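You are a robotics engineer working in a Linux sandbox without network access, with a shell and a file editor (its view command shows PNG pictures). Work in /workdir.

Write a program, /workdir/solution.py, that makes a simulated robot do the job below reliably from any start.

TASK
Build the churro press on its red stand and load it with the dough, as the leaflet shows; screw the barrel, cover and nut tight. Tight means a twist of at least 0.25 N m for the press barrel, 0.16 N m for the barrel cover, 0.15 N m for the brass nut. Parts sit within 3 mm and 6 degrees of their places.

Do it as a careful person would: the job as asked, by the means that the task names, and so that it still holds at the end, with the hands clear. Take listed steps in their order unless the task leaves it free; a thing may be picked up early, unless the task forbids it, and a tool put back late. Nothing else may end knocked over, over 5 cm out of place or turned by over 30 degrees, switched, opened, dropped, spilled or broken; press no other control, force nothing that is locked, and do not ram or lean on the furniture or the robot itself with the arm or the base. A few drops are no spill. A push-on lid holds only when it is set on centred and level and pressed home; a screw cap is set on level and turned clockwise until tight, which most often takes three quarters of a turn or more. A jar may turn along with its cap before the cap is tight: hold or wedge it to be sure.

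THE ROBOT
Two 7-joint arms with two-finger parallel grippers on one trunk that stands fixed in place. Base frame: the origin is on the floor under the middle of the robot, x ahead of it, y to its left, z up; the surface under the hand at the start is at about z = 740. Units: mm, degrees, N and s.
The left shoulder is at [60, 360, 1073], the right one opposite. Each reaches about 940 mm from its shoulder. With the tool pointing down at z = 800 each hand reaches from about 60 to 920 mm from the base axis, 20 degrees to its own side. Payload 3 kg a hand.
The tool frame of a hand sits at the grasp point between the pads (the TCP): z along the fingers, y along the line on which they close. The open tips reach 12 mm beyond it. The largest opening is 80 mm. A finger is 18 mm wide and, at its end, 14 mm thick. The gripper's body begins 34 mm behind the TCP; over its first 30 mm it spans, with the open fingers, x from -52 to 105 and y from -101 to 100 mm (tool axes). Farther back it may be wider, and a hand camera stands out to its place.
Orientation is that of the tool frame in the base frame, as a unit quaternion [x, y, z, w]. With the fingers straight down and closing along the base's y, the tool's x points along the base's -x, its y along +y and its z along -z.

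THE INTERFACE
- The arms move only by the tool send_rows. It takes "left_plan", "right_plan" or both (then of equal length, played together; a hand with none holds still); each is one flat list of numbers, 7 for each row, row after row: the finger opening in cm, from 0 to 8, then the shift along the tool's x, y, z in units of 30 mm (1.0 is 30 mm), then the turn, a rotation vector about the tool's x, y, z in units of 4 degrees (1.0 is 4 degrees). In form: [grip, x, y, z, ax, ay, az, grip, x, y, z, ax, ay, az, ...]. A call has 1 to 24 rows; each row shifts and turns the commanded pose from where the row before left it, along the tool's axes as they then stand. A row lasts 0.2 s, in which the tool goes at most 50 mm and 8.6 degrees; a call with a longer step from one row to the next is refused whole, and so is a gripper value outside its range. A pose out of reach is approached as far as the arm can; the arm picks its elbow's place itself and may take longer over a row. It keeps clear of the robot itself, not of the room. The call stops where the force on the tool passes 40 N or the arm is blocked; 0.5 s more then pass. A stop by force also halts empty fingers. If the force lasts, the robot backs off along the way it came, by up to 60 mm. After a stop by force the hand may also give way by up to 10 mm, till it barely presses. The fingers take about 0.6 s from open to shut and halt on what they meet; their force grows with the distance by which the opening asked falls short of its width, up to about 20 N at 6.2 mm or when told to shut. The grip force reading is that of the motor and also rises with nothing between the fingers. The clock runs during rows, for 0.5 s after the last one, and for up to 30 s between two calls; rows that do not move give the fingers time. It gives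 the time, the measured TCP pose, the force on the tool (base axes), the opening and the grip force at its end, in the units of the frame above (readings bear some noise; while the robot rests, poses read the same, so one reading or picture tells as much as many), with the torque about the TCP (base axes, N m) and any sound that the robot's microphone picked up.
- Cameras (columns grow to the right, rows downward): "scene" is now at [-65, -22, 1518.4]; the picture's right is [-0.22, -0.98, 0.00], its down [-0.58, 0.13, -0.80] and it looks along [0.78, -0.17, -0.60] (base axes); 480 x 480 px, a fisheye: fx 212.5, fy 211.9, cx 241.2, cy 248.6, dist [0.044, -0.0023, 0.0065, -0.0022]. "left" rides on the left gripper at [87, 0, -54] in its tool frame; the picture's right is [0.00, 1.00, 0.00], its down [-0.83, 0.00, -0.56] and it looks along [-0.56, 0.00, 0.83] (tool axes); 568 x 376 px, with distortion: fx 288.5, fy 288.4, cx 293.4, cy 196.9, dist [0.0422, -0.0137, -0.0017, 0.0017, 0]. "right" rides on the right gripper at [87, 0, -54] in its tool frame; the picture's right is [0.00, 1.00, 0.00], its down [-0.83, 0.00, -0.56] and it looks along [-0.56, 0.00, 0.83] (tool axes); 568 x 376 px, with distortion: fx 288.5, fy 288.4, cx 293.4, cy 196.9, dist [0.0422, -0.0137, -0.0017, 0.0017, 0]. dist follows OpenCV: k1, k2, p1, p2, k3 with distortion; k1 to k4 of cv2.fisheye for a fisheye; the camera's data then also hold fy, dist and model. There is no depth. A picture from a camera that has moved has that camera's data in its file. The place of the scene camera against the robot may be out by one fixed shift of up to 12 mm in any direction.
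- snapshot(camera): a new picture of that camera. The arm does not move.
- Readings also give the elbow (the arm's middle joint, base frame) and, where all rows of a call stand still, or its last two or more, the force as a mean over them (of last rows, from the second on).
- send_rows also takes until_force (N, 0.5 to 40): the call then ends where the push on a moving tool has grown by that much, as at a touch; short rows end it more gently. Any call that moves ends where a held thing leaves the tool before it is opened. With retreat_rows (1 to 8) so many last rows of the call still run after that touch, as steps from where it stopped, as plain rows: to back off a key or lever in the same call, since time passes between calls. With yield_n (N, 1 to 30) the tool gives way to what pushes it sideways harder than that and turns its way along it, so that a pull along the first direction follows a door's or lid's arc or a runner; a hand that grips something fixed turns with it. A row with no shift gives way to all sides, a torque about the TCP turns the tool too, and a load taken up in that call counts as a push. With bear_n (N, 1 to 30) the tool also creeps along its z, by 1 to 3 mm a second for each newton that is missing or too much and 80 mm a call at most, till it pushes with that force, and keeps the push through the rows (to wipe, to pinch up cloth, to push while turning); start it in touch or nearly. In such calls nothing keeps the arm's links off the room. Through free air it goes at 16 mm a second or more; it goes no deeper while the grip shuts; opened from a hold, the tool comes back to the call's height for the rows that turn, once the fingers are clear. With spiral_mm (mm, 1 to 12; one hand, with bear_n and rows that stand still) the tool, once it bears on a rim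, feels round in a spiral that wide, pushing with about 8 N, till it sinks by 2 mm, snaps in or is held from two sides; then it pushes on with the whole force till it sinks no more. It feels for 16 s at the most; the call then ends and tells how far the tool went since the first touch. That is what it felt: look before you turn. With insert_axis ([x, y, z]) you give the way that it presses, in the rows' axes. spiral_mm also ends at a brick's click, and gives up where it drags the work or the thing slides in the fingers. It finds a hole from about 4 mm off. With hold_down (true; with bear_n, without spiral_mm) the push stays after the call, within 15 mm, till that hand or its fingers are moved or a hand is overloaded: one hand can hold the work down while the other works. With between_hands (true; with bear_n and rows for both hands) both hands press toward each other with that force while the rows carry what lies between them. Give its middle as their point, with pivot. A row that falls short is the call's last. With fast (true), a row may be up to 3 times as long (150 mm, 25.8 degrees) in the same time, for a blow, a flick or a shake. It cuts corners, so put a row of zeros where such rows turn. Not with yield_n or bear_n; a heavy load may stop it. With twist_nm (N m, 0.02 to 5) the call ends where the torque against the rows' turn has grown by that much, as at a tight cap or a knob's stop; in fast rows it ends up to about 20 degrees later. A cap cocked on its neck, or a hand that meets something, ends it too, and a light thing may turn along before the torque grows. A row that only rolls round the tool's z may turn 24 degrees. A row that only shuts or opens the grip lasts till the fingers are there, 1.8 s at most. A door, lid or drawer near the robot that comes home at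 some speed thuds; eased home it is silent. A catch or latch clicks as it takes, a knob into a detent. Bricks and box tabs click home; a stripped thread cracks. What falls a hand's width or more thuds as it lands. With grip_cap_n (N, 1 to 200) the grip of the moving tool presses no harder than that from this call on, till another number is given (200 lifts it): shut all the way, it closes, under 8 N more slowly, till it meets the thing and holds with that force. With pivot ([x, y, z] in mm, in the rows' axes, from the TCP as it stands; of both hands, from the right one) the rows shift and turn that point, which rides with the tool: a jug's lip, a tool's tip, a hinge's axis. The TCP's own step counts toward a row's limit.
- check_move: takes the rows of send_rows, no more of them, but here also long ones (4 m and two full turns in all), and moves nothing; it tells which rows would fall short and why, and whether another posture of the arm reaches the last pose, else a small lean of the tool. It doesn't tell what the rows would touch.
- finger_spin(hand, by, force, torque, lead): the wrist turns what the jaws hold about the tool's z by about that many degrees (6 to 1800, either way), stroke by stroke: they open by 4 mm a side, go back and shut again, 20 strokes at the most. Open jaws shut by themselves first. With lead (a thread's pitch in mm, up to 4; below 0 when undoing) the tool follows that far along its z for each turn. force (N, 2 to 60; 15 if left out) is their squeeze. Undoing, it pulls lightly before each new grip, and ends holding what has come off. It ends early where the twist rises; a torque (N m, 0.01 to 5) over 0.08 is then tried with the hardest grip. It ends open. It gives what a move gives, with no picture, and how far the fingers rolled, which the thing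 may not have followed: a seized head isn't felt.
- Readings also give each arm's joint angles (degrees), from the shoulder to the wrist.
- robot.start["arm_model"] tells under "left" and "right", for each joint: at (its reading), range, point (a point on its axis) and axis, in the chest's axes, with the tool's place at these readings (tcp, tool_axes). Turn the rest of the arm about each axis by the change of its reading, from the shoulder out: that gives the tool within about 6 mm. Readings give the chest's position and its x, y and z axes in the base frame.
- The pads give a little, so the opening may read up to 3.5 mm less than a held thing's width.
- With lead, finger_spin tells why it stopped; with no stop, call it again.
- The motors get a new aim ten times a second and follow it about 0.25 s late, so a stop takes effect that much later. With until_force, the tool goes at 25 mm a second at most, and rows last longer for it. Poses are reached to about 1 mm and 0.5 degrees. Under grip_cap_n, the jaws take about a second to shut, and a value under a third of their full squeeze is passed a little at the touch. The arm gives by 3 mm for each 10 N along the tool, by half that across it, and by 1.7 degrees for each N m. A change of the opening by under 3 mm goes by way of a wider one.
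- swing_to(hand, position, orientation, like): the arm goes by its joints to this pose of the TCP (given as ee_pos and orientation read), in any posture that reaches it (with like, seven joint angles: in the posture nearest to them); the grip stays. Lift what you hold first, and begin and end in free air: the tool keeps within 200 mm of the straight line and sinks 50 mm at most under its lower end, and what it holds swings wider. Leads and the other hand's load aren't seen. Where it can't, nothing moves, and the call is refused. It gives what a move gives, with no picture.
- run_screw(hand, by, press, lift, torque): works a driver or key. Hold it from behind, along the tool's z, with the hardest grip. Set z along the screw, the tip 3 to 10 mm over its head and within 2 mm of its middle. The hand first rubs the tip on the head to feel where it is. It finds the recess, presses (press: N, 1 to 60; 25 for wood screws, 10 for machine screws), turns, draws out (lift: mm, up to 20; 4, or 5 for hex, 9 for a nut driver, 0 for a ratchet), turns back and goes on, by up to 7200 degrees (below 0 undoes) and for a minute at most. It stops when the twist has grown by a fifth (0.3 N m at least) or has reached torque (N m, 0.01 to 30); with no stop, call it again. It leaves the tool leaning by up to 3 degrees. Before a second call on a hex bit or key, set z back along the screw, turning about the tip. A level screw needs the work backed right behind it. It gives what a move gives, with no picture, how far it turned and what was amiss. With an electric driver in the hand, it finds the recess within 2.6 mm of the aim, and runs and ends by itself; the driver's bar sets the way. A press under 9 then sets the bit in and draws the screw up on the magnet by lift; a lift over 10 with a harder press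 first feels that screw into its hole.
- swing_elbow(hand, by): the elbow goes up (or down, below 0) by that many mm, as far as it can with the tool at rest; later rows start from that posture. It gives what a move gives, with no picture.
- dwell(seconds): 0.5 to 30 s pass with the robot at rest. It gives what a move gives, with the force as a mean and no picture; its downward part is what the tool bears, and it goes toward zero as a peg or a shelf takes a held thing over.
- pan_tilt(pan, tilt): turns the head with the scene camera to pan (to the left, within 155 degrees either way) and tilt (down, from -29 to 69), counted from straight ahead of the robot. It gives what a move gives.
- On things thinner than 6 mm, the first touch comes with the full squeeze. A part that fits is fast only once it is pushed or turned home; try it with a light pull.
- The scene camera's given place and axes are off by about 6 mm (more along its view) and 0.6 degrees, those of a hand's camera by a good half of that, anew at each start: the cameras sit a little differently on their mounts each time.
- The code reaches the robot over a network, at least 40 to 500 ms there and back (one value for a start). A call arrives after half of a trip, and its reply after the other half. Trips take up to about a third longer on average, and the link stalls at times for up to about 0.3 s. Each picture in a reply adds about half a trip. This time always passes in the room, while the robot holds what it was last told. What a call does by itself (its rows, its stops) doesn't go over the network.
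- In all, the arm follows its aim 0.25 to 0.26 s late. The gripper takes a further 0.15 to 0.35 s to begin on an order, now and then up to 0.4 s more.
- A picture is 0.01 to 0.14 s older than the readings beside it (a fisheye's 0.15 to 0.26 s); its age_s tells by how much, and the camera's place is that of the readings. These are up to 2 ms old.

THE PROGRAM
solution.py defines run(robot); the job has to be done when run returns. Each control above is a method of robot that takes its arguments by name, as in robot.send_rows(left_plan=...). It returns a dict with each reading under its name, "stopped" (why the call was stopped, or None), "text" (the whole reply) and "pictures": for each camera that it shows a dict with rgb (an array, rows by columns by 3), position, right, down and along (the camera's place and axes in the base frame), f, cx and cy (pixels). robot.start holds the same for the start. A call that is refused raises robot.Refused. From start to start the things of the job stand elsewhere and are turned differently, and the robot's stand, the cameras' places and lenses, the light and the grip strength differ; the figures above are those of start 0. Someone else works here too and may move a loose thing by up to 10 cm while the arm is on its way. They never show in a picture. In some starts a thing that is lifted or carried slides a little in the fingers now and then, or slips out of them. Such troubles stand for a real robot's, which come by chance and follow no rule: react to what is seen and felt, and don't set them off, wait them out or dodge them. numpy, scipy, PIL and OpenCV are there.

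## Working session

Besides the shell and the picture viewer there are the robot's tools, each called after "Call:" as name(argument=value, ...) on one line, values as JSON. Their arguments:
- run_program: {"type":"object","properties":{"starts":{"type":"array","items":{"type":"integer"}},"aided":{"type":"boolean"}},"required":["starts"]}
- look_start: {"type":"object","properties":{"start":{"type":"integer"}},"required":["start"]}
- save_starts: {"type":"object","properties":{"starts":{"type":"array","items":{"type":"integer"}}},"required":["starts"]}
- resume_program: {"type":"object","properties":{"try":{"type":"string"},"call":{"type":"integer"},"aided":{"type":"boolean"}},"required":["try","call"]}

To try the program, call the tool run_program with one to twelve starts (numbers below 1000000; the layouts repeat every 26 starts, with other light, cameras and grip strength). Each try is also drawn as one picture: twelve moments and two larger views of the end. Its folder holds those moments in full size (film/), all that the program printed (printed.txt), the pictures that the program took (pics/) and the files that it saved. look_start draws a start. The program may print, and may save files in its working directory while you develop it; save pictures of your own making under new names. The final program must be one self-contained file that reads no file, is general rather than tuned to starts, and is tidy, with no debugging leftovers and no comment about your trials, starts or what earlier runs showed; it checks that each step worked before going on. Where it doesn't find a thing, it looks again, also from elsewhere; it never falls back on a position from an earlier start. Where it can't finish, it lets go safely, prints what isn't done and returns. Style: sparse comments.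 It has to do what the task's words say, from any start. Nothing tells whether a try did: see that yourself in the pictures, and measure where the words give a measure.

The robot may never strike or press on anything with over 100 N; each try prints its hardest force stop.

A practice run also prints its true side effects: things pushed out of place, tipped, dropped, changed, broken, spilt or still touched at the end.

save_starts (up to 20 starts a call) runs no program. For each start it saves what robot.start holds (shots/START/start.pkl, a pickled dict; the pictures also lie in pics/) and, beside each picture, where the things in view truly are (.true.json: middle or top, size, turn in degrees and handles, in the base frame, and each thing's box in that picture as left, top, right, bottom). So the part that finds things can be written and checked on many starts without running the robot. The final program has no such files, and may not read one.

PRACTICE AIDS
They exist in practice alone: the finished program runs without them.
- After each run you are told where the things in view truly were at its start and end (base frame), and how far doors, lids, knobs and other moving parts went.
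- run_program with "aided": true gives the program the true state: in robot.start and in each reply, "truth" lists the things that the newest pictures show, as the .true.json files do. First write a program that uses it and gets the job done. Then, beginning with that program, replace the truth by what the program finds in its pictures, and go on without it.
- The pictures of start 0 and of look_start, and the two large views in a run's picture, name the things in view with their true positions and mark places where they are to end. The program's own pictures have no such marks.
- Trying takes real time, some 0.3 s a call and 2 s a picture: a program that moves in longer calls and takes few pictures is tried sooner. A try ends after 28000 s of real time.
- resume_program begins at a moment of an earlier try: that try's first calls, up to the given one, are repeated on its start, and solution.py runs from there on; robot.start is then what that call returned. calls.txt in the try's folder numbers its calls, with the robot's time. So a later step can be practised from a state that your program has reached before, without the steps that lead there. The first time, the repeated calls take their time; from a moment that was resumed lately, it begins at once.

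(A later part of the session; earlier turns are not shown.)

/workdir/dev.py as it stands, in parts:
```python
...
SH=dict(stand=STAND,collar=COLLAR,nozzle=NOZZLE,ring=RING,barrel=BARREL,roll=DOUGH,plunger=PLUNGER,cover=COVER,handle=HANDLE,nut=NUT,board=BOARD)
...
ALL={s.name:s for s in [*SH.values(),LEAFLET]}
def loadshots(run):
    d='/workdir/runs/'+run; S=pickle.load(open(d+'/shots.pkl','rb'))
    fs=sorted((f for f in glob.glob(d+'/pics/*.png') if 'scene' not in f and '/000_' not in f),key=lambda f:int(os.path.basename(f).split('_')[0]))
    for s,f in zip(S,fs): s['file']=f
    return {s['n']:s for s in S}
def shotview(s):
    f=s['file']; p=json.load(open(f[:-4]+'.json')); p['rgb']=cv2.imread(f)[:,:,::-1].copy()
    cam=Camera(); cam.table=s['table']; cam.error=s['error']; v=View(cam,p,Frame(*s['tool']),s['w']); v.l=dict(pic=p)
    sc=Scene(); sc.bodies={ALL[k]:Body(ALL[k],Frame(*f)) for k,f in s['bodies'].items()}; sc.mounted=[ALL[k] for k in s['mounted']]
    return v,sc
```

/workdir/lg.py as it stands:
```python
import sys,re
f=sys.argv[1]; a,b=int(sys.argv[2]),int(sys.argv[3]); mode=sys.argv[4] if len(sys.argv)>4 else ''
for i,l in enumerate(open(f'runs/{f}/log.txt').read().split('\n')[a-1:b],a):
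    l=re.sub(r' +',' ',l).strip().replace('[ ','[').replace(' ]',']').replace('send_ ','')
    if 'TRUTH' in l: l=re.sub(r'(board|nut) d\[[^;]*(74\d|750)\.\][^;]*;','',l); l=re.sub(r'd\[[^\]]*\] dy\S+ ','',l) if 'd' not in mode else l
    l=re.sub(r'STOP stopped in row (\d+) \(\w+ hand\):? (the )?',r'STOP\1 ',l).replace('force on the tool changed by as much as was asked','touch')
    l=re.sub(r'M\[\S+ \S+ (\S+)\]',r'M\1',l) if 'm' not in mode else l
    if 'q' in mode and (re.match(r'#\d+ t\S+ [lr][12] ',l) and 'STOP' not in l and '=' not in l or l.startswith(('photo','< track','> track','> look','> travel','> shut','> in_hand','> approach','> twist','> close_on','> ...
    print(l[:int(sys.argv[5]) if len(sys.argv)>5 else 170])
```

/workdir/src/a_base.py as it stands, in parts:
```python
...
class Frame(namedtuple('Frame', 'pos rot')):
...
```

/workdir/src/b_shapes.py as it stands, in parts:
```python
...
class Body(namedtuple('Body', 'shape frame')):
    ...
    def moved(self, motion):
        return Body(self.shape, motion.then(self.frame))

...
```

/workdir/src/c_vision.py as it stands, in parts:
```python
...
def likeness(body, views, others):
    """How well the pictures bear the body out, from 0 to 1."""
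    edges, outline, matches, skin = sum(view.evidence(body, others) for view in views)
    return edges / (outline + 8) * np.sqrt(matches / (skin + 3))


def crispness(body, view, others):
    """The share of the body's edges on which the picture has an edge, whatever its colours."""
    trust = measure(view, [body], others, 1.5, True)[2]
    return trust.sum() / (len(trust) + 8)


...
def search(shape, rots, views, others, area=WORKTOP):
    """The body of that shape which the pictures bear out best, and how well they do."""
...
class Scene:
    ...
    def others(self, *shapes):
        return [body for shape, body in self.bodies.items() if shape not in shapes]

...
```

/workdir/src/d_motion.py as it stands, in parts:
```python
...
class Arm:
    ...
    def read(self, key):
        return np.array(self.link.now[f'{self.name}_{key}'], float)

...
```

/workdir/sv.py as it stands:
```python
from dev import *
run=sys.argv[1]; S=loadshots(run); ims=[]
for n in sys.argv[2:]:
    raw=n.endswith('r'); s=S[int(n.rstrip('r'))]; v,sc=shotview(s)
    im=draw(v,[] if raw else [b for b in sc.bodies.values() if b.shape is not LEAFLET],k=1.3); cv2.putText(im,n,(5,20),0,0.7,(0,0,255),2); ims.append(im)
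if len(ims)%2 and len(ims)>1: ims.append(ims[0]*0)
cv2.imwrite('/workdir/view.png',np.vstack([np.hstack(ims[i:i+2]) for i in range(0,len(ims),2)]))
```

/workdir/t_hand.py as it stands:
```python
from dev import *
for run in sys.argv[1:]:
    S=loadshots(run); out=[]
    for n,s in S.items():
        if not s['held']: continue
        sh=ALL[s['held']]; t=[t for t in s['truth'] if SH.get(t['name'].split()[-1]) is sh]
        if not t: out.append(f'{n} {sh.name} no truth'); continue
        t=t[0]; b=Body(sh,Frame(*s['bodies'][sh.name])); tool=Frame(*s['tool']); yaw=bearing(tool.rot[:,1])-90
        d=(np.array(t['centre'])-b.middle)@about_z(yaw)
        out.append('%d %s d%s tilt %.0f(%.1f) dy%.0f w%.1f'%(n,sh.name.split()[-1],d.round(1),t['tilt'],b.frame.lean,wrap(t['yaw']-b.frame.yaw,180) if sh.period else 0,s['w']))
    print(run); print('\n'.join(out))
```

```bash
cd /workdir && export OMP_NUM_THREADS=1 OPENBLAS_NUM_THREADS=1; python t_hand.py 024_start{2,12,20,24,15,5} | cut -c1-90
```

```text
024_start2
85 collar d[ 1.  -0.2 -0.3] tilt 0(0.1) dy-0 w47.2
101 nozzle d[ 1.1  0.2 -0.1] tilt 0(0.0) dy0 w35.0
117 ring d[0.1 0.2 0.7] tilt 0(0.2) dy0 w57.6
137 barrel d[ 1.  -0.2 -0.3] tilt 0(0.4) dy0 w57.7
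177 dough d[-0.1 -0.2  0. ] tilt 0(0.2) dy0 w41.9
191 plunger d[-0.2 -0.  -0.3] tilt 0(0.1) dy0 w9.2
209 cover d[ 0.3 -0.6  0.2] tilt 0(0.1) dy0 w59.0
254 handle d[-0.2  0.1 -2.8] tilt 0(0.2) dy0 w23.5
272 nut d[-2.2 -0.4  1.2] tilt 1(0.0) dy0 w25.0
024_start12
58 collar d[ 0.4 -0.   0.1] tilt 0(0.1) dy-0 w47.5
75 nozzle d[-0.4  0.2 -0.3] tilt 0(0.2) dy0 w35.0
91 nozzle d[-0.3 -0.5 -0.5] tilt 2(0.2) dy0 w35.4
109 nozzle d[-0.8  0.1  0.6] tilt 2(0.2) dy0 w35.1
126 ring d[-0.1  0.   0.5] tilt 1(0.1) dy0 w58.1
142 barrel d[  0.1  -0.4 -11.6] tilt 0(0.3) dy0 w57.7
150 barrel d[  0.5  -0.5 -11.1] tilt 0(0.1) dy0 w57.7
158 barrel d[ -1.8  -0.2 -11. ] tilt 2(0.0) dy0 w57.7
176 barrel d[-0.5  0.1 -0.5] tilt 0(0.2) dy0 w56.7
255 dough d[ 0.2  0.3 -1.3] tilt 180(0.1) dy0 w42.4
306 dough d[-1.1  0.2  0.4] tilt 180(0.1) dy0 w42.2
323 plunger d[-1.   0.4 -0.4] tilt 0(0.2) dy0 w9.1
380 cover d[ 0.  -0.3 -0.4] tilt 0(0.1) dy0 w58.5
448 handle d[-0.1 -0.1 -0.3] tilt 0(0.1) dy0 w23.8
502 nut d[-1.2 -0.4  0.7] tilt 0(0.2) dy0 w24.9
024_start20
84 nozzle d[0.4 0.3 0.1] tilt 0(0.2) dy0 w35.3
98 plunger d[-0.1  0.3  0.3] tilt 1(0.2) dy0 w9.2
127 collar d[-0.9 -0.5 -0.2] tilt 0(0.2) dy-0 w47.3
141 nozzle d[-1.  -0.   0.2] tilt 0(0.3) dy0 w35.1
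157 ring d[-1.1 -0.6  0.8] tilt 0(0.1) dy0 w58.0
172 barrel d[-2.  -0.8  0.1] tilt 0(0.2) dy0 w58.3
256 dough d[-1.3  0.7  0.1] tilt 0(0.2) dy0 w42.3
274 plunger d[-0.1 -0.5  0.2] tilt 0(0.0) dy0 w8.9
290 cover d[0.7 0.4 0.4] tilt 0(0.1) dy0 w58.7
335 handle d[-0.8 -0.  -0.5] tilt 0(0.2) dy-0 w23.7
353 nut d[-0.9 -0.4  0.8] tilt 0(0.1) dy0 w24.4
024_start24
55 collar d[-0.1  0.  -0.2] tilt 0(0.1) dy-0 w46.8
70 nozzle d[ 0.3 -0.   0.1] tilt 0(0.1) dy0 w35.3
85 ring d[ 0.1 -0.1  0.3] tilt 1(0.3) dy0 w57.8
101 barrel d[ 0.3 -0.2 -0.3] tilt 0(0.3) dy0 w58.1
139 dough d[-0.1  0.3 -0.1] tilt 0(0.0) dy0 w42.0
154 plunger d[-0.3 -0.1 -0.2] tilt 0(0.1) dy0 w9.2
179 cover d[-0.8  0.2 -0.2] tilt 0(0.2) dy0 w59.4
235 handle d[ 0.5 -0.2  0.4] tilt 0(0.3) dy-0 w23.7
255 nut d[-0.3  0.   0.6] tilt 0(0.2) dy0 w24.7
024_start15
87 collar d[-0.5 -0.6 -0.1] tilt 0(0.1) dy-1 w47.0
106 nozzle d[-1.  -0.4 -0.6] tilt 0(0.2) dy0 w35.1
121 dough d[ 0.8 -0.2  4.1] tilt 15(0.2) dy0 w41.5
135 ring d[-0.2  0.4  2.1] tilt 1(0.1) dy0 w57.5
150 barrel d[-0.6 -0.5  0.1] tilt 0(0.1) dy0 w57.3
189 dough d[ 0.3 -0.2  0.1] tilt 0(0.1) dy0 w41.6
024_start5
59 collar d[ 0.2  0.3 -0.1] tilt 0(0.4) dy0 w47.4
80 nozzle d[ 0.7 -0.4 -0. ] tilt 0(0.0) dy0 w35.5
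94 ring d[ 0.4 -0.4 -0.3] tilt 0(0.2) dy0 w57.2
109 barrel d[ 0.9  0.1 -0.1] tilt 0(0.2) dy0 w57.6
147 dough d[-0.3 -0.7 -0.1] tilt 0(0.1) dy0 w42.0
164 plunger d[-0.2 -0.1 -0.5] tilt 0(0.0) dy0 w8.9
182 cover d[-0.8 -0.3  0.2] tilt 0(0.2) dy0 w58.6
304 handle d[ 0.7 -0.5  0.1] tilt 0(0.3) dy0 w23.6
319 nut d[-1.2 -0.5 -0.3] tilt 0(0.2) dy0 w25.3
```

```bash
cd /workdir && L=$(grep -n "> step dough" runs/024_start12/log.txt | head -1 | cut -d: -f1); M=$(grep -n "> step plunger" runs/024_start12/log.txt | head -1 | cut -d: -f1); python lg.py 024_start12 $L $M qd 170 | grep -v "swing\|TRUTH.*barrel d[^;]*;$"
```

```text
> step dough
> mount dough
> free dough
> set_aside dough
> take dough
#204 t424.6 l24 ([807.8 272.3 866.7] y-24.4 t-9.2) F[0. -0.1 0.8] M0.01 w66.5
#205 t427.2 l9 ([864.8 343. 807.3] y23.3 t-11.8) F[-0.2 -0.2 0.] M0.02 w66.5
< approach Move(4.3 left ([869.5 339.7 761.5] y21.7 t-12.0) o67 None)
#209 t432.7 l11 ([870.5 340.1 762.] y21.9 t-11.8) F[0.2 0.1 -0.2] M-0.01 w66.5 until_force=7
#211 t436.8 l6 ([869.5 339.7 807.4] y21.9 t-11.8) F[0.1 0. -2.4] M-0.02 w41.9
< take left
> put_down left
#212 t441.8 l24 ([526.8 109.5 933.3] y-104.6 t-11.7) F[-0.5 -1.1 1.2] M-0.02 w0.1 heard: thud STOP20 held thing left the tool; the commanded pose is now the measured one
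! travel the dough slipped out of the fingers
! approach the dough slipped out of the fingers
! put_down the dough slipped out of the fingers
! set_aside the dough slipped out of the fingers
! mount the dough slipped out of the fingers
! step the dough slipped out of the fingers
> free_hands
> let_go left 13.1 973
#213 t443.6 l6 ([529.3 108.8 972.5] y-104.5 t-11.9) F[0.4 0.8 -0.4] M-0.02 w13.0
> survey
> photographs left [([430. 440. 1120.] y0.0 t15.0) ([430. 130. 1120.] y0.0 t15.0) ([660. 90. 1080.] y25.0 t0.0) ([680. 470. 1080.] y-35.0 t0.0)]
#214 t447.7 l17 ([430.6 439.2 1119.2] y0.1 t15.1) F[-0.5 0.6 -0.1] M0.00 w80.1
#218 t453.3 l9 ([431.8 128.4 1121.7] y0.0 t15.1) F[-0.2 -0.4 -0.6] M0.01 w80.1
#221 t457.3 l8 ([661.4 90. 1078.7] y25.2 t-0.1) F[0.9 -1.1 0.3] M-0.02 w80.1
#224 t461.4 l11 ([679.8 471.2 1078.9] y-35.3 t0.2) F[0.4 0.5 -0.3] M0.03 w80.1
> photographs right [([430. -440. 1120.] y0.0 t15.0) ([430. -130. 1120.] y0.0 t15.0) ([660. -90. 1080.] y-25.0 t0.0) ([680. -470. 1080.] y35.0 t0.0)]
#227 t464.9 l8 ([450.1 520.8 1098.9] y-0.0 t0.1) F[0. -0.8 0.3] M0.00 w80.1
#229 t467.3 r4 ([428.6 -437.5 1120.8] y0.0 t14.9) F[0.7 0.5 0.6] M0.01 w80.3
#232 t471.1 r9 ([429.3 -128.3 1117.8] y0.1 t14.9) F[0.6 0.5 0.1] M0.00 w80.3
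#235 t475.0 r8 ([661.6 -92. 1079.3] y-25.2 t0.0) F[-0.6 0.5 0.2] M0.02 w80.3
#238 t479.1 r11 ([679.1 -468. 1081.2] y35.2 t-0.1) F[0.3 0.9 0.6] M0.02 w80.3
> find dough []
< find True
> step dough
> mount dough
> free dough
> set_aside dough
> take dough
#241 t487.9 r8 ([451.5 -520.1 1097.3] y0.1 t0.0) F[-0.1 -0.5 -0.2] M-0.01 w80.3
#243 t493.2 l18 ([532.3 196.5 813.1] y106.0 t49.8) F[-0.1 0.6 0.3] M0.02 w67.2
< approach Move(1.1 left ([531. 197.8 761.5] y105.7 t50.0) o67 None)
#247 t499.6 l11 ([531.5 197.6 762.8] y106.0 t49.8) F[0.4 0.3 -0.1] M0.00 w67.2 until_force=7
#249 t503.3 l6 ([530.5 199.1 810.2] y105.9 t49.8) F[-0.2 0.5 -0.6] M-0.02 w42.4
< take left
> put_down left
#250 t509.0 l24 ([478.9 131.5 884.1] y-21.1 t16.8) F[-0.2 -0.2 -1.2] M-0.01 w42.4
#251 t514.4 l24 ([409.5 43. 835.1] y-193.6 t-28.4) F[0.4 -0.8 -0.5] M-0.01 w42.4
#252 t516.7 l8 ([391.3 18.6 821.5] y-239.9 t-40.2) F[0.3 -0.1 -1.7] M0.04 w42.4
< approach Move(0.2 left ([390.5 19.2 786.2] y-240.0 t-40.2) o56 None)
#257 t524.0 l14 ([390.6 19.1 787.4] y-240.2 t-40.3) F[1.1 0.1 0.] M-0.01 w42.4 until_force=4 STOP13 touch; the commanded pose now l
#258 t525.1 l3 ([390.6 19.1 787.4] y-240.2 t-40.3) F[0.6 0.2 -0.4] M0.00 w42.4 until_force=4 STOP2 touch; the commanded pose now li
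> let_go left 56 829
#259 t527.0 l6 ([389.1 19. 828.] y-240.2 t-40.3) F[-0.4 0. 1.5] M0.02 w56.5
> take dough
#260 t533.2 l24 ([428.3 363.9 1020.5] y-75.3 t-13.0) F[0.4 -0.1 0.5] M-0.05 w56.5
#261 t536.2 l12 ([444.1 520.6 1098.3] y0.5 t-0.3) F[-0.1 0.3 0.7] M0.02 w56.5
#263 t541.3 r16 ([389.4 18.5 828.3] y90.0 t0.2) F[0.3 0. 0.3] M0.02 w67.0
> find dough [] [[270. -186.2]
[596.2 226.]] 0.5
< find False
! look the dough is not where it was
! approach the dough is not where it was
! take the dough is not where it was
! mount the dough is not where it was
! step the dough is not where it was
> free_hands
> let_go right 80 872
#266 t545.4 r6 ([389.9 18.6 870.7] y90.0 t-0.2) F[0.3 -0.6 0.1] M0.00 w80.1
> survey
> photographs left [([430. 440. 1120.] y0.0 t15.0) ([430. 130. 1120.] y0.0 t15.0) ([660. 90. 1080.] y25.0 t0.0) ([680. 470. 1080.] y-35.0 t0.0)]
#267 t549.2 r16 ([450.5 -521.3 1098.3] y-0.0 t-0.1) F[0.6 0.3 -0.2] M0.01 w80.1
#269 t551.9 l4 ([428.4 439.5 1120.3] y0.1 t14.9) F[-0.3 -0.8 0.9] M-0.02 w80.1
#272 t555.6 l9 ([429.9 130.6 1121.7] y0.1 t14.9) F[0.4 -0.2 0.] M0.00 w80.1
#275 t559.5 l8 ([661. 89.3 1081.1] y25.1 t0.1) F[0.4 0.4 -0.9] M0.05 w80.1
#278 t563.6 l11 ([678.9 471.3 1081.4] y-35.0 t0.0) F[-0.3 0. -0.3] M0.00 w80.1
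> photographs right [([430. -440. 1120.] y0.0 t15.0) ([430. -130. 1120.] y0.0 t15.0) ([660. -90. 1080.] y-25.0 t0.0) ([680. -470. 1080.] y35.0 t0.0)]
#281 t567.1 l8 ([448.6 520.8 1099.4] y0.1 t-0.3) F[0.4 -0.5 0.4] M0.00 w80.1
#283 t569.5 r4 ([430.2 -437. 1122.5] y0.2 t14.9) F[0. 0.2 0.1] M0.02 w80.1
#286 t573.3 r9 ([430.3 -128. 1119.6] y0.2 t14.9) F[0.4 -0.1 -0.5] M0.01 w80.1
#289 t577.2 r8 ([659.4 -89.3 1081.] y-24.7 t0.1) F[0.1 0.2 0.] M0.03 w80.1
#292 t581.4 r11 ([678.1 -469.1 1078.8] y35.2 t0.1) F[0.6 -0.3 0.2] M0.00 w80.1
> find dough []
< find True
> step dough
> mount dough
> take dough
#295 t587.3 r8 ([452. -519.4 1101.6] y-0.0 t-0.2) F[-0.1 0.4 0.2] M0.03 w80.1
#297 t592.3 l15 ([390.5 18.1 832.9] y29.9 t0.1) F[0.4 -0.7 -0.3] M0.01 w66.9
< approach Move(0.4 left ([390.3 20.2 797.] y30.0 t0.0) o67 None)
#301 t597.5 l8 ([389.4 20.1 797.9] y29.9 t-0.1) F[-0.1 0.6 0.4] M0.05 w66.9 until_force=7
#303 t601.1 l5 ([389.9 20.1 832.9] y29.9 t-0.1) F[-0.3 0.5 0.] M-0.01 w42.2
< take left
> insert left
#304 t605.5 l17 ([608. 21.2 995.8] y20.4 t-0.2) F[0.1 -0.1 -0.8] M0.00 w42.2
< approach Move(0.3 left ([608.8 23.9 932.9] y20.0 t-0.1) o56 None)
> lower Move(0.3 left ([608.8 23.9 932.9] y20.0 t-0.1) o56 None)
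#308 t613.3 l22 ([609.2 24.1 930.2] y19.9 t-0.2) F[-0.9 -0.2 0.9] M0.01 w42.2 until_force=4 STOP22 touch; the commanded pose now l
#309 t614.4 l2 ([608.4 24. 930.2] y19.9 t-0.3) F[-0.1 -0.3 1.8] M0.03 w42.2 until_force=4
< lower True
> let_go left 56 983
#310 t616.4 l6 ([609.3 24.2 984.1] y19.9 t0.2) F[0.4 -0.5 -0.5] M0.04 w56.0
> check left dough
> step plunger
```

```bash
cd /workdir && export OMP_NUM_THREADS=1 OPENBLAS_NUM_THREADS=1; grep -n -B6 "look the dough is not" runs/024_start20/log.txt | cut -c1-150; grep -n -B8 "no clear way" runs/024_start20/log.txt | head -24 | cut -c1-190; N=$(grep -B6 "look the dough is not" runs/024_start20/log.txt | grep -o "photo #[0-9]*" | cut -d# -f2); python sv.py 024_start20 ${N}r $N; cp view.png v1.png; python sv.py 024_start12 265r 265; python -c "
import cv2,numpy as np
cv2.imwrite('view.png',np.vstack([cv2.imread('v1.png'),cv2.imread('view.png')]))"
```

```text
498-     photo #219 left j [ 1. 44.  0. 90. -0. 46.  1.]
499-     > track dough 
500-      > find dough [] [[557.4 140.7]
501- [969.6 552.9]] 0.5
502-      < find False
503-     < track False
504:    ! look the dough is not where it was
219-    #109 t214.7 send_ r1 ([862.9 -51.7 784. ] y180.0 t31.9) F[-0.7  0.4 -0.4] M[-0.01 -0.02 0.01] w36.2 
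220-    #110 t216.5 send_ r6 ([863.  -51.5 757.6] y179.9 t31.9) F[ 0.1  0.  -0.3] M[0.05 -0.03 0.00] w36.2 until_force=5 
221-    #111 t220.7 send_ r18 ([783.3 -51.8 757.9] y180.0 t31.9) F[ 0.1 -0.2 -0.2] M[0.01 -0.03 -0.01] w36.2 until_force=8 
222-    #112 t222.2 send_ r4 ([783.8 -52.2 784. ] y180.0 t31.9) F[ 0.7  0.4 -0.2] M[0.00 0.02 0.00] w36.2 
223- > mount nozzle collar
224-  > take nozzle collar 
225-   > approach  nozzle collar
226-    > travel left ([617.8 235.7 800.5] y-2.7 t0.0)
227:    ! travel the right hand finds no clear way
228:   ! approach the right hand finds no clear way
229:  ! take the right hand finds no clear way
230: ! mount the right hand finds no clear way
231:! step the right hand finds no clear way
```

View /workdir/view.png

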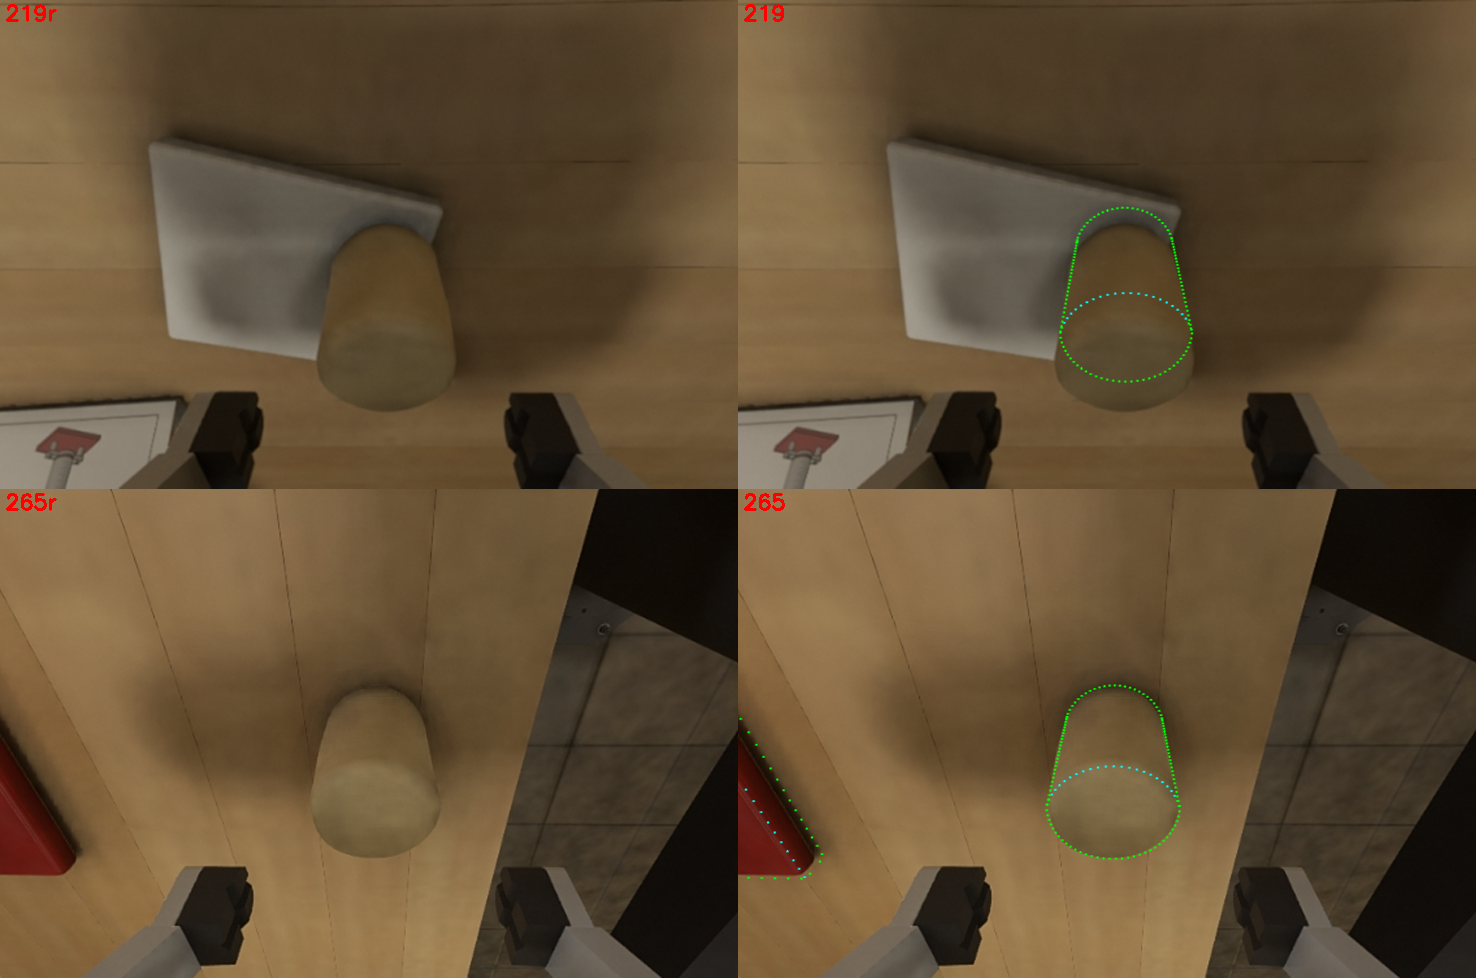

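```bash
cd /workdir && export OMP_NUM_THREADS=1 OPENBLAS_NUM_THREADS=1; cat > t_track.py <<'E'
from dev import *
import re
name=sys.argv[1]
for run in sys.argv[2:]:
    S=loadshots(run); log=open(f'runs/{run}/log.txt').read()
    for n,p in re.findall(r'photo #(\d+) [^\n]*\n *> track ([a-z ]+?) *\n',log):
        s=S[int(n)]; part=ALL[p]
        if name!='all' and name not in p: continue
        v,sc=shotview(s); body=sc.bodies[part]; others=sc.others(part)
        T={t['name'].split()[-1]:t for t in s['truth']}; t=[t for k,t in T.items() if SH.get(k) is part]
        out=[]
        for reaches in (((), CLOSE), ((20, 12, 7, 4), FINE)):
            b=body.moved(fit([body],[v],others,ON_TABLE,*reaches))
            out.append('L%.2f C%.2f e%s'%(likeness(b,[v],others),crispness(b,v,others),(b.middle-t[0]['centre']).round(1) if t else '?'))
        neg=[]
        for d in ((60,0),(-60,0),(0,60),(0,-60),(25,25),(-25,-25)):
            b=body.moved(Frame(vec(*d,0),np.eye(3))); b=b.moved(fit([b],[v],others,ON_TABLE,(),CLOSE)); neg.append(crispness(b,v,others))
        print(run[4:],n,p.split()[-1],*out,'true',t and (t[0]['centre'][2],t[0]['tilt']),'negC %.2f'%max(neg))
E
python t_track.py dough 024_start{2,12,20,24,15,5} 021_start{1,2,24}
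```

```text
start2 170 dough L0.40 C0.57 e[ 1.  -0.7 -0. ] L0.40 C0.57 e[ 0.9 -0.7 -0. ] true (769.0, 0) negC 0.07
start12 207 dough L0.56 C0.53 e[0.7 0.4 0.5] L0.56 C0.53 e[0.7 0.4 0.5] true (761.0, 90) negC 0.08
start12 245 dough L0.69 C0.79 e[-0.5  1.6 -0.5] L0.69 C0.79 e[-0.5  1.6 -0.5] true (762.0, 90) negC 0.22
start12 265 dough L0.37 C0.55 e[ 0.5 -0.4 -0. ] L0.37 C0.55 e[ 0.5 -0.4 -0. ] true (769.0, 180) negC 0.04
start12 299 dough L0.51 C0.48 e[ 0.7  0.4 -0. ] L0.51 C0.48 e[ 0.7  0.4 -0. ] true (769.0, 180) negC 0.13
start20 219 dough L0.31 C0.30 e[ -1.9  -1.7 -12. ] L0.39 C0.24 e[  7.1  -3.6 -12. ] true (781.0, 0) negC 0.04
start20 249 dough L0.78 C0.37 e[-1.6 -1.6 -0. ] L0.78 C0.38 e[-1.7 -1.6 -0. ] true (781.0, 0) negC 0.06
start24 132 dough L0.55 C0.34 e[ 0.  -0.4  0. ] L0.55 C0.34 e[ 0.  -0.4  0. ] true (781.0, 0) negC 0.02
start15 114 dough L0.47 C0.37 e[-0.1 -0.7 -4. ] L0.57 C0.20 e[ 5.1  0.5 -4. ] true (773.0, 15) negC 0.22
start15 179 dough L0.19 C0.08 e[14.8  0.2 -0. ] L0.48 C0.54 e[ 0.3 -1.  -0. ] true (769.0, 0) negC 0.06
start15 183 dough L0.80 C0.47 e[-0.5 -0.6 -0. ] L0.79 C0.46 e[-0.7 -0.5 -0. ] true (769.0, 0) negC 0.04
start15 195 dough L0.00 C0.40 e[-3.3 -1.2 50.4] L0.16 C0.11 e[ 9.5  5.7 50.4] true (851.0, 0) negC 0.21
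start5 141 dough L0.75 C0.44 e[-0.1 -0.7 -0. ] L0.75 C0.43 e[-0.1 -0.7 -0. ] true (769.0, 0) negC 0.06
start1 606 dough L0.65 C0.45 e[-0.4 -1.1 -0. ] L0.65 C0.45 e[-0.4 -1.1 -0. ] true (781.0, 0) negC 0.04
start2 337 dough L0.60 C0.46 e[ 0.8  0.3 -0. ] L0.60 C0.46 e[ 0.8  0.3 -0. ] true (769.0, 0) negC 0.11
start2 392 dough L0.59 C0.53 e[ 0.5  0.1 -0. ] L0.59 C0.52 e[ 0.6  0.1 -0. ] true (769.0, 0) negC 0.08
start24 345 dough L0.59 C0.33 e[ 0.  -0.1  0. ] L0.59 C0.33 e[ 0.  -0.1  0. ] true (781.0, 0) negC 0.04
```

```bash
cd /workdir && export OMP_NUM_THREADS=1 OPENBLAS_NUM_THREADS=1; python t_track.py all 024_start{2,12,20,24,15,5} | grep -v dough | awk '{$1="";print}' | sort -k2,2 | cut -c1-120
```

```text
 102 barrel L0.83 C0.77 e[-0.4 -0.2 0. ] L0.83 C0.77 e[-0.4 -0.2 0. ] true (797.0, 0) negC 0.10
 125 barrel L0.82 C0.66 e[-0.6 -0.2 0. ] L0.82 C0.66 e[-0.6 -0.2 0. ] true (797.0, 0) negC 0.16
 135 barrel L0.82 C0.75 e[-0.4 0.2 0. ] L0.82 C0.75 e[-0.4 0.2 0. ] true (797.0, 0) negC 0.09
 143 barrel L0.83 C0.77 e[ 0.3 -1. -0. ] L0.83 C0.77 e[ 0.4 -1. -0. ] true (797.0, 0) negC 0.18
 165 barrel L0.01 C0.14 e[ 1.3 16.1 -0. ] L0.86 C0.76 e[-0.4 0.4 -0. ] true (797.0, 0) negC 0.20
 165 barrel L0.80 C0.66 e[-0.3 -1.5 0. ] L0.80 C0.66 e[-0.3 -1.5 0. ] true (797.0, 0) negC 0.14
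 168 barrel L0.88 C0.75 e[-0.7 0.2 -0. ] L0.88 C0.74 e[-0.6 0.2 -0. ] true (797.0, 0) negC 0.14
 93 barrel L0.78 C0.66 e[-0.2 -0.4 0. ] L0.78 C0.66 e[-0.2 -0.4 0. ] true (797.0, 0) negC 0.09
 120 collar L0.40 C0.72 e[-0.5 -0.8 -0. ] L0.40 C0.71 e[-0.5 -0.8 -0. ] true (753.0, 0) negC 0.20
 47 collar L0.41 C0.69 e[0.1 0.6 0. ] L0.41 C0.69 e[0.1 0.7 0. ] true (753.0, 0) negC 0.12
 51 collar L0.38 C0.77 e[-0.6 0.4 -0. ] L0.38 C0.77 e[-0.6 0.4 -0. ] true (753.0, 0) negC 0.20
 52 collar L0.40 C0.79 e[-1. 0.3 -0. ] L0.40 C0.78 e[-1. 0.3 -0. ] true (753.0, 0) negC 0.13
 78 collar L0.52 C0.69 e[-0.3 -0.8 -0. ] L0.52 C0.69 e[-0.3 -0.8 -0. ] true (753.0, 0) negC 0.16
 80 collar L0.63 C0.79 e[-0.7 -0. 0. ] L0.63 C0.79 e[-0.7 -0. 0. ] true (753.0, 0) negC 0.15
 166 cover L0.72 C0.89 e[ 1.3 -1.5 -0. ] L0.72 C0.89 e[ 1.3 -1.5 -0. ] true (752.0, 0) negC 0.15
 175 cover L0.82 C0.83 e[-0.8 -1.6 -0. ] L0.83 C0.83 e[-0.8 -1.6 -0. ] true (752.0, 0) negC 0.25
 201 cover L0.76 C0.85 e[-0.6 -0.1 -0. ] L0.76 C0.85 e[-0.6 -0.1 -0. ] true (752.0, 0) negC 0.15
 282 cover L0.85 C0.87 e[-0.8 0.1 -0. ] L0.85 C0.87 e[-0.8 0.1 -0. ] true (752.0, 0) negC 0.20
 333 cover L0.87 C0.85 e[-0.2 0.6 -0. ] L0.87 C0.85 e[-0.2 0.6 -0. ] true (752.0, 0) negC 0.11
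 370 cover L0.86 C0.87 e[-0.6 1. -0. ] L0.86 C0.87 e[-0.6 1. -0. ] true (752.0, 0) negC 0.15
 108 handle L0.69 C0.78 e[-0.8 1.1 0. ] L0.69 C0.78 e[-0.8 1.1 0. ] true (747.0, 0) negC 0.17
 228 handle L0.89 C0.92 e[-0.7 -0.1 0.1] L0.89 C0.92 e[-0.7 -0.1 0.1] true (747.0, 0) negC 0.05
 247 handle L0.90 C0.90 e[-0.1 -0.9 0.1] L0.90 C0.90 e[-0.1 -0.9 0.1] true (747.0, 0) negC 0.03
 296 handle L0.84 C0.90 e[0. 0.6 0.1] L0.84 C0.90 e[0. 0.6 0.1] true (747.0, 0) negC 0.04
 324 handle L0.07 C0.20 e[-7.5 0.7 0. ] L0.22 C0.39 e[-1.4 0.2 0. ] true (747.0, 0) negC 0.12
 326 handle L0.63 C0.80 e[0.5 0.4 0. ] L0.63 C0.80 e[0.5 0.4 0. ] true (747.0, 0) negC 0.52
 438 handle L0.84 C0.91 e[0.6 0.2 0.1] L0.84 C0.91 e[0.6 0.2 0.1] true (747.0, 0) negC 0.04
 103 nozzle L0.68 C0.83 e[-0.1 -0.1 -0.1] L0.67 C0.81 e[-0.1 -0.1 -0.1] true (815.0, 0) negC 0.20
 135 nozzle L0.81 C0.73 e[ 0.1 -1.2 -0. ] L0.81 C0.73 e[ 0.1 -1.2 -0. ] true (747.0, 0) negC 0.08
 63 nozzle L0.84 C0.68 e[0.3 0.9 0. ] L0.84 C0.67 e[0.3 0.9 0. ] true (747.0, 0) negC 0.08
 68 nozzle L0.81 C0.77 e[ 0.6 -0.3 0. ] L0.81 C0.77 e[ 0.5 -0.3 0. ] true (747.0, 0) negC 0.08
 73 nozzle L0.81 C0.65 e[-0.4 -0.1 0. ] L0.81 C0.65 e[-0.4 -0.1 0. ] true (747.0, 0) negC 0.07
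 77 nozzle L0.82 C0.74 e[-0.3 -0.8 0. ] L0.82 C0.74 e[-0.3 -0.8 0. ] true (747.0, 0) negC 0.13
 85 nozzle L0.66 C0.84 e[ 0.7 -0.9 0.4] L0.67 C0.85 e[ 1. -0.7 0.4] true (815.0, 0) negC 0.20
 93 nozzle L0.84 C0.69 e[-0. -0.4 0. ] L0.84 C0.70 e[-0. -0.4 0. ] true (747.0, 0) negC 0.08
 99 nozzle L0.84 C0.71 e[ 0.5 -1.2 0. ] L0.84 C0.71 e[ 0.5 -1.2 0. ] true (747.0, 0) negC 0.09
 247 nut L0.80 C0.74 e[-0.3 1.6 -1. ] L0.80 C0.73 e[-0.3 1.6 -1. ] true (750.0, 0) negC 0.02
 263 nut L0.69 C0.56 e[-0.9 1.6 -1. ] L0.69 C0.56 e[-0.9 1.6 -1. ] true (750.0, 0) negC 0.10
 312 nut L0.85 C0.87 e[-0.5 1.1 -1. ] L0.85 C0.87 e[-0.5 1.1 -1. ] true (750.0, 0) negC 0.02
 345 nut L0.82 C0.62 e[-0.5 0.1 -1. ] L0.82 C0.68 e[-0.1 1. -1. ] true (750.0, 0) negC 0.09
 459 nut L0.83 C0.73 e[ 0.5 2.6 -1. ] L0.83 C0.73 e[ 0.5 2.6 -1. ] true (750.0, 0) negC 0.14
 494 nut L0.80 C0.72 e[ 0.6 1.3 -1. ] L0.80 C0.71 e[ 0.6 1.3 -1. ] true (750.0, 0) negC 0.11
 147 plunger L0.57 C0.64 e[-0.1 0.4 -0.2] L0.57 C0.65 e[-0.1 0.4 -0.2] true (808.0, 0) negC 0.20
 157 plunger L0.55 C0.68 e[ 0.6 0.4 -0.2] L0.55 C0.67 e[ 0.6 0.4 -0.2] true (808.0, 0) negC 0.33
 184 plunger L0.60 C0.71 e[ 0.9 -0.2 -0.2] L0.60 C0.71 e[ 0.9 -0.2 -0.2] true (808.0, 0) negC 0.27
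 267 plunger L0.68 C0.83 e[-0.1 -0.4 -0.2] L0.68 C0.83 e[-0.1 -0.4 -0.2] true (808.0, 0) negC 0.15
 316 plunger L0.59 C0.80 e[ 1. 0.2 -0.2] L0.59 C0.80 e[ 1. 0.2 -0.2] true (808.0, 0) negC 0.13
 91 plunger L0.58 C0.69 e[-0.2 -0.8 -0.2] L0.57 C0.69 e[-0.2 -0.8 -0.2] true (808.0, 0) negC 0.21
 110 ring L0.80 C0.83 e[-0.8 -0.4 0. ] L0.80 C0.83 e[-0.8 -0.4 0. ] true (743.0, 0) negC 0.12
 120 ring L0.80 C0.93 e[-0.7 0.2 0. ] L0.80 C0.94 e[-0.7 0.1 0. ] true (743.0, 0) negC 0.10
 128 ring L0.83 C0.94 e[ 0.1 -1.6 0. ] L0.82 C0.95 e[ 0.1 -1.6 0. ] true (743.0, 0) negC 0.10
 150 ring L0.84 C0.90 e[-0.6 -1.2 0. ] L0.84 C0.91 e[-0.6 -1.2 0. ] true (743.0, 0) negC 0.06
 79 ring L0.71 C0.90 e[-0.7 0.3 -0. ] L0.71 C0.90 e[-0.7 0.3 -0. ] true (743.0, 0) negC 0.07
 88 ring L0.89 C0.91 e[-0.5 -0.2 0. ] L0.89 C0.91 e[-0.5 -0.2 0. ] true (743.0, 0) negC 0.07
```

```bash
cd /workdir && cat > t_wind.py <<'E'
import re,sys
for run in sys.argv[1:]:
    L=open(f'runs/{run}/log.txt').read().split('\n'); print(run); part=None; tot={}; 
    i=0; lastyaw={}; instroke=False; seq=None
    for l in L:
        m=re.search(r'#\d+ t\S+ \w+ ([lr])\d* \(\[([^\]]*)\] y(\S+) t\S+\) F\[([^\]]*)\] M\[\S+ \S+ (\S+)\] w(\S+)',l)
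        if '> stroke' in l: part=l.split()[-2]; instroke=True; y0=lastyaw[l.split()[2][0]]; arm=l.split()[2][0]
        if '> wind_up' in l: seq=[]
        if m:
            lastyaw[m[1]]=float(m[3])
            if seq is not None: seq.append(m[5])
        if '< wind_up' in l or '! wind_up' in l:
            print('  ',part,'at %.0f'%(tot.get(part,0)+y0-lastyaw[arm]),l.split()[-1],' '.join(seq)); seq=None
        if '< stroke' in l or '! stroke' in l: tot[part]=tot.get(part,0)+y0-lastyaw[arm]
    print('   total',{k:round(v) for k,v in tot.items()})
E
python t_wind.py 024_start{24,2,20,12,15,5}
```

```text
024_start24
   barrel at 1094 True 0.13 0.51 0.67
   cover at 1086 True 0.72 0.63
   nut at 2376 False 0.16 0.14 0.16 0.19 0.18 0.12
   nut at 2416 True 0.18 0.15 0.21 0.20 0.17 0.23 0.20 0.22 0.21 0.22 0.18 0.22 0.22 0.22 0.25
   total {'barrel': 1094, 'cover': 1086, 'nut': 2416}
024_start2
   barrel at 1091 True 0.08 0.70 0.88
   cover at 1084 True 0.21 0.89
   nut at 2479 True 0.18 0.20 0.15 0.14 0.18 0.18 0.21 0.16 0.19 0.04 0.19 0.21 0.18 0.20 0.19 0.21 0.22 0.23 0.18 0.22 0.24 0.23 0.27
   total {'barrel': 1091, 'cover': 1084, 'nut': 2479}
024_start20
   barrel at 1089 True 0.23 0.62
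   cover at 1093 True 0.24 0.64
   nut at 2487 False 0.18 0.22 0.17 0.17 0.22 0.16 0.21 0.18 0.13 0.20 0.21 0.14 0.20 0.17 0.21 0.25 0.13
   nut at 2544 True 0.15 0.17 0.20 0.22 0.12 0.18 0.21 0.21 0.25 0.21 0.27 0.22 0.24
   total {'barrel': 1089, 'cover': 1093, 'nut': 2544}
024_start12
   barrel at 1091 True 0.19 0.57 0.55
   cover at 1081 True 0.70 0.86
   nut at 2486 False 0.22 0.20 0.17 0.16 0.15
   nut at 2519 True 0.17 0.18 0.23 0.28 0.19 0.23 0.21 0.23 0.21 0.21 0.17 0.21
   total {'barrel': 1091, 'cover': 1081, 'nut': 2519}
024_start15
   barrel at 1088 True -0.01 0.90
   total {'barrel': 1088}
024_start5
   barrel at 1090 True 0.21 0.66
   cover at 1086 False 0.29 0.20 0.22
   cover at 1093 True 0.15 0.35 1.04
   total {'barrel': 1090, 'cover': 1093, 'nut': 2049}
```

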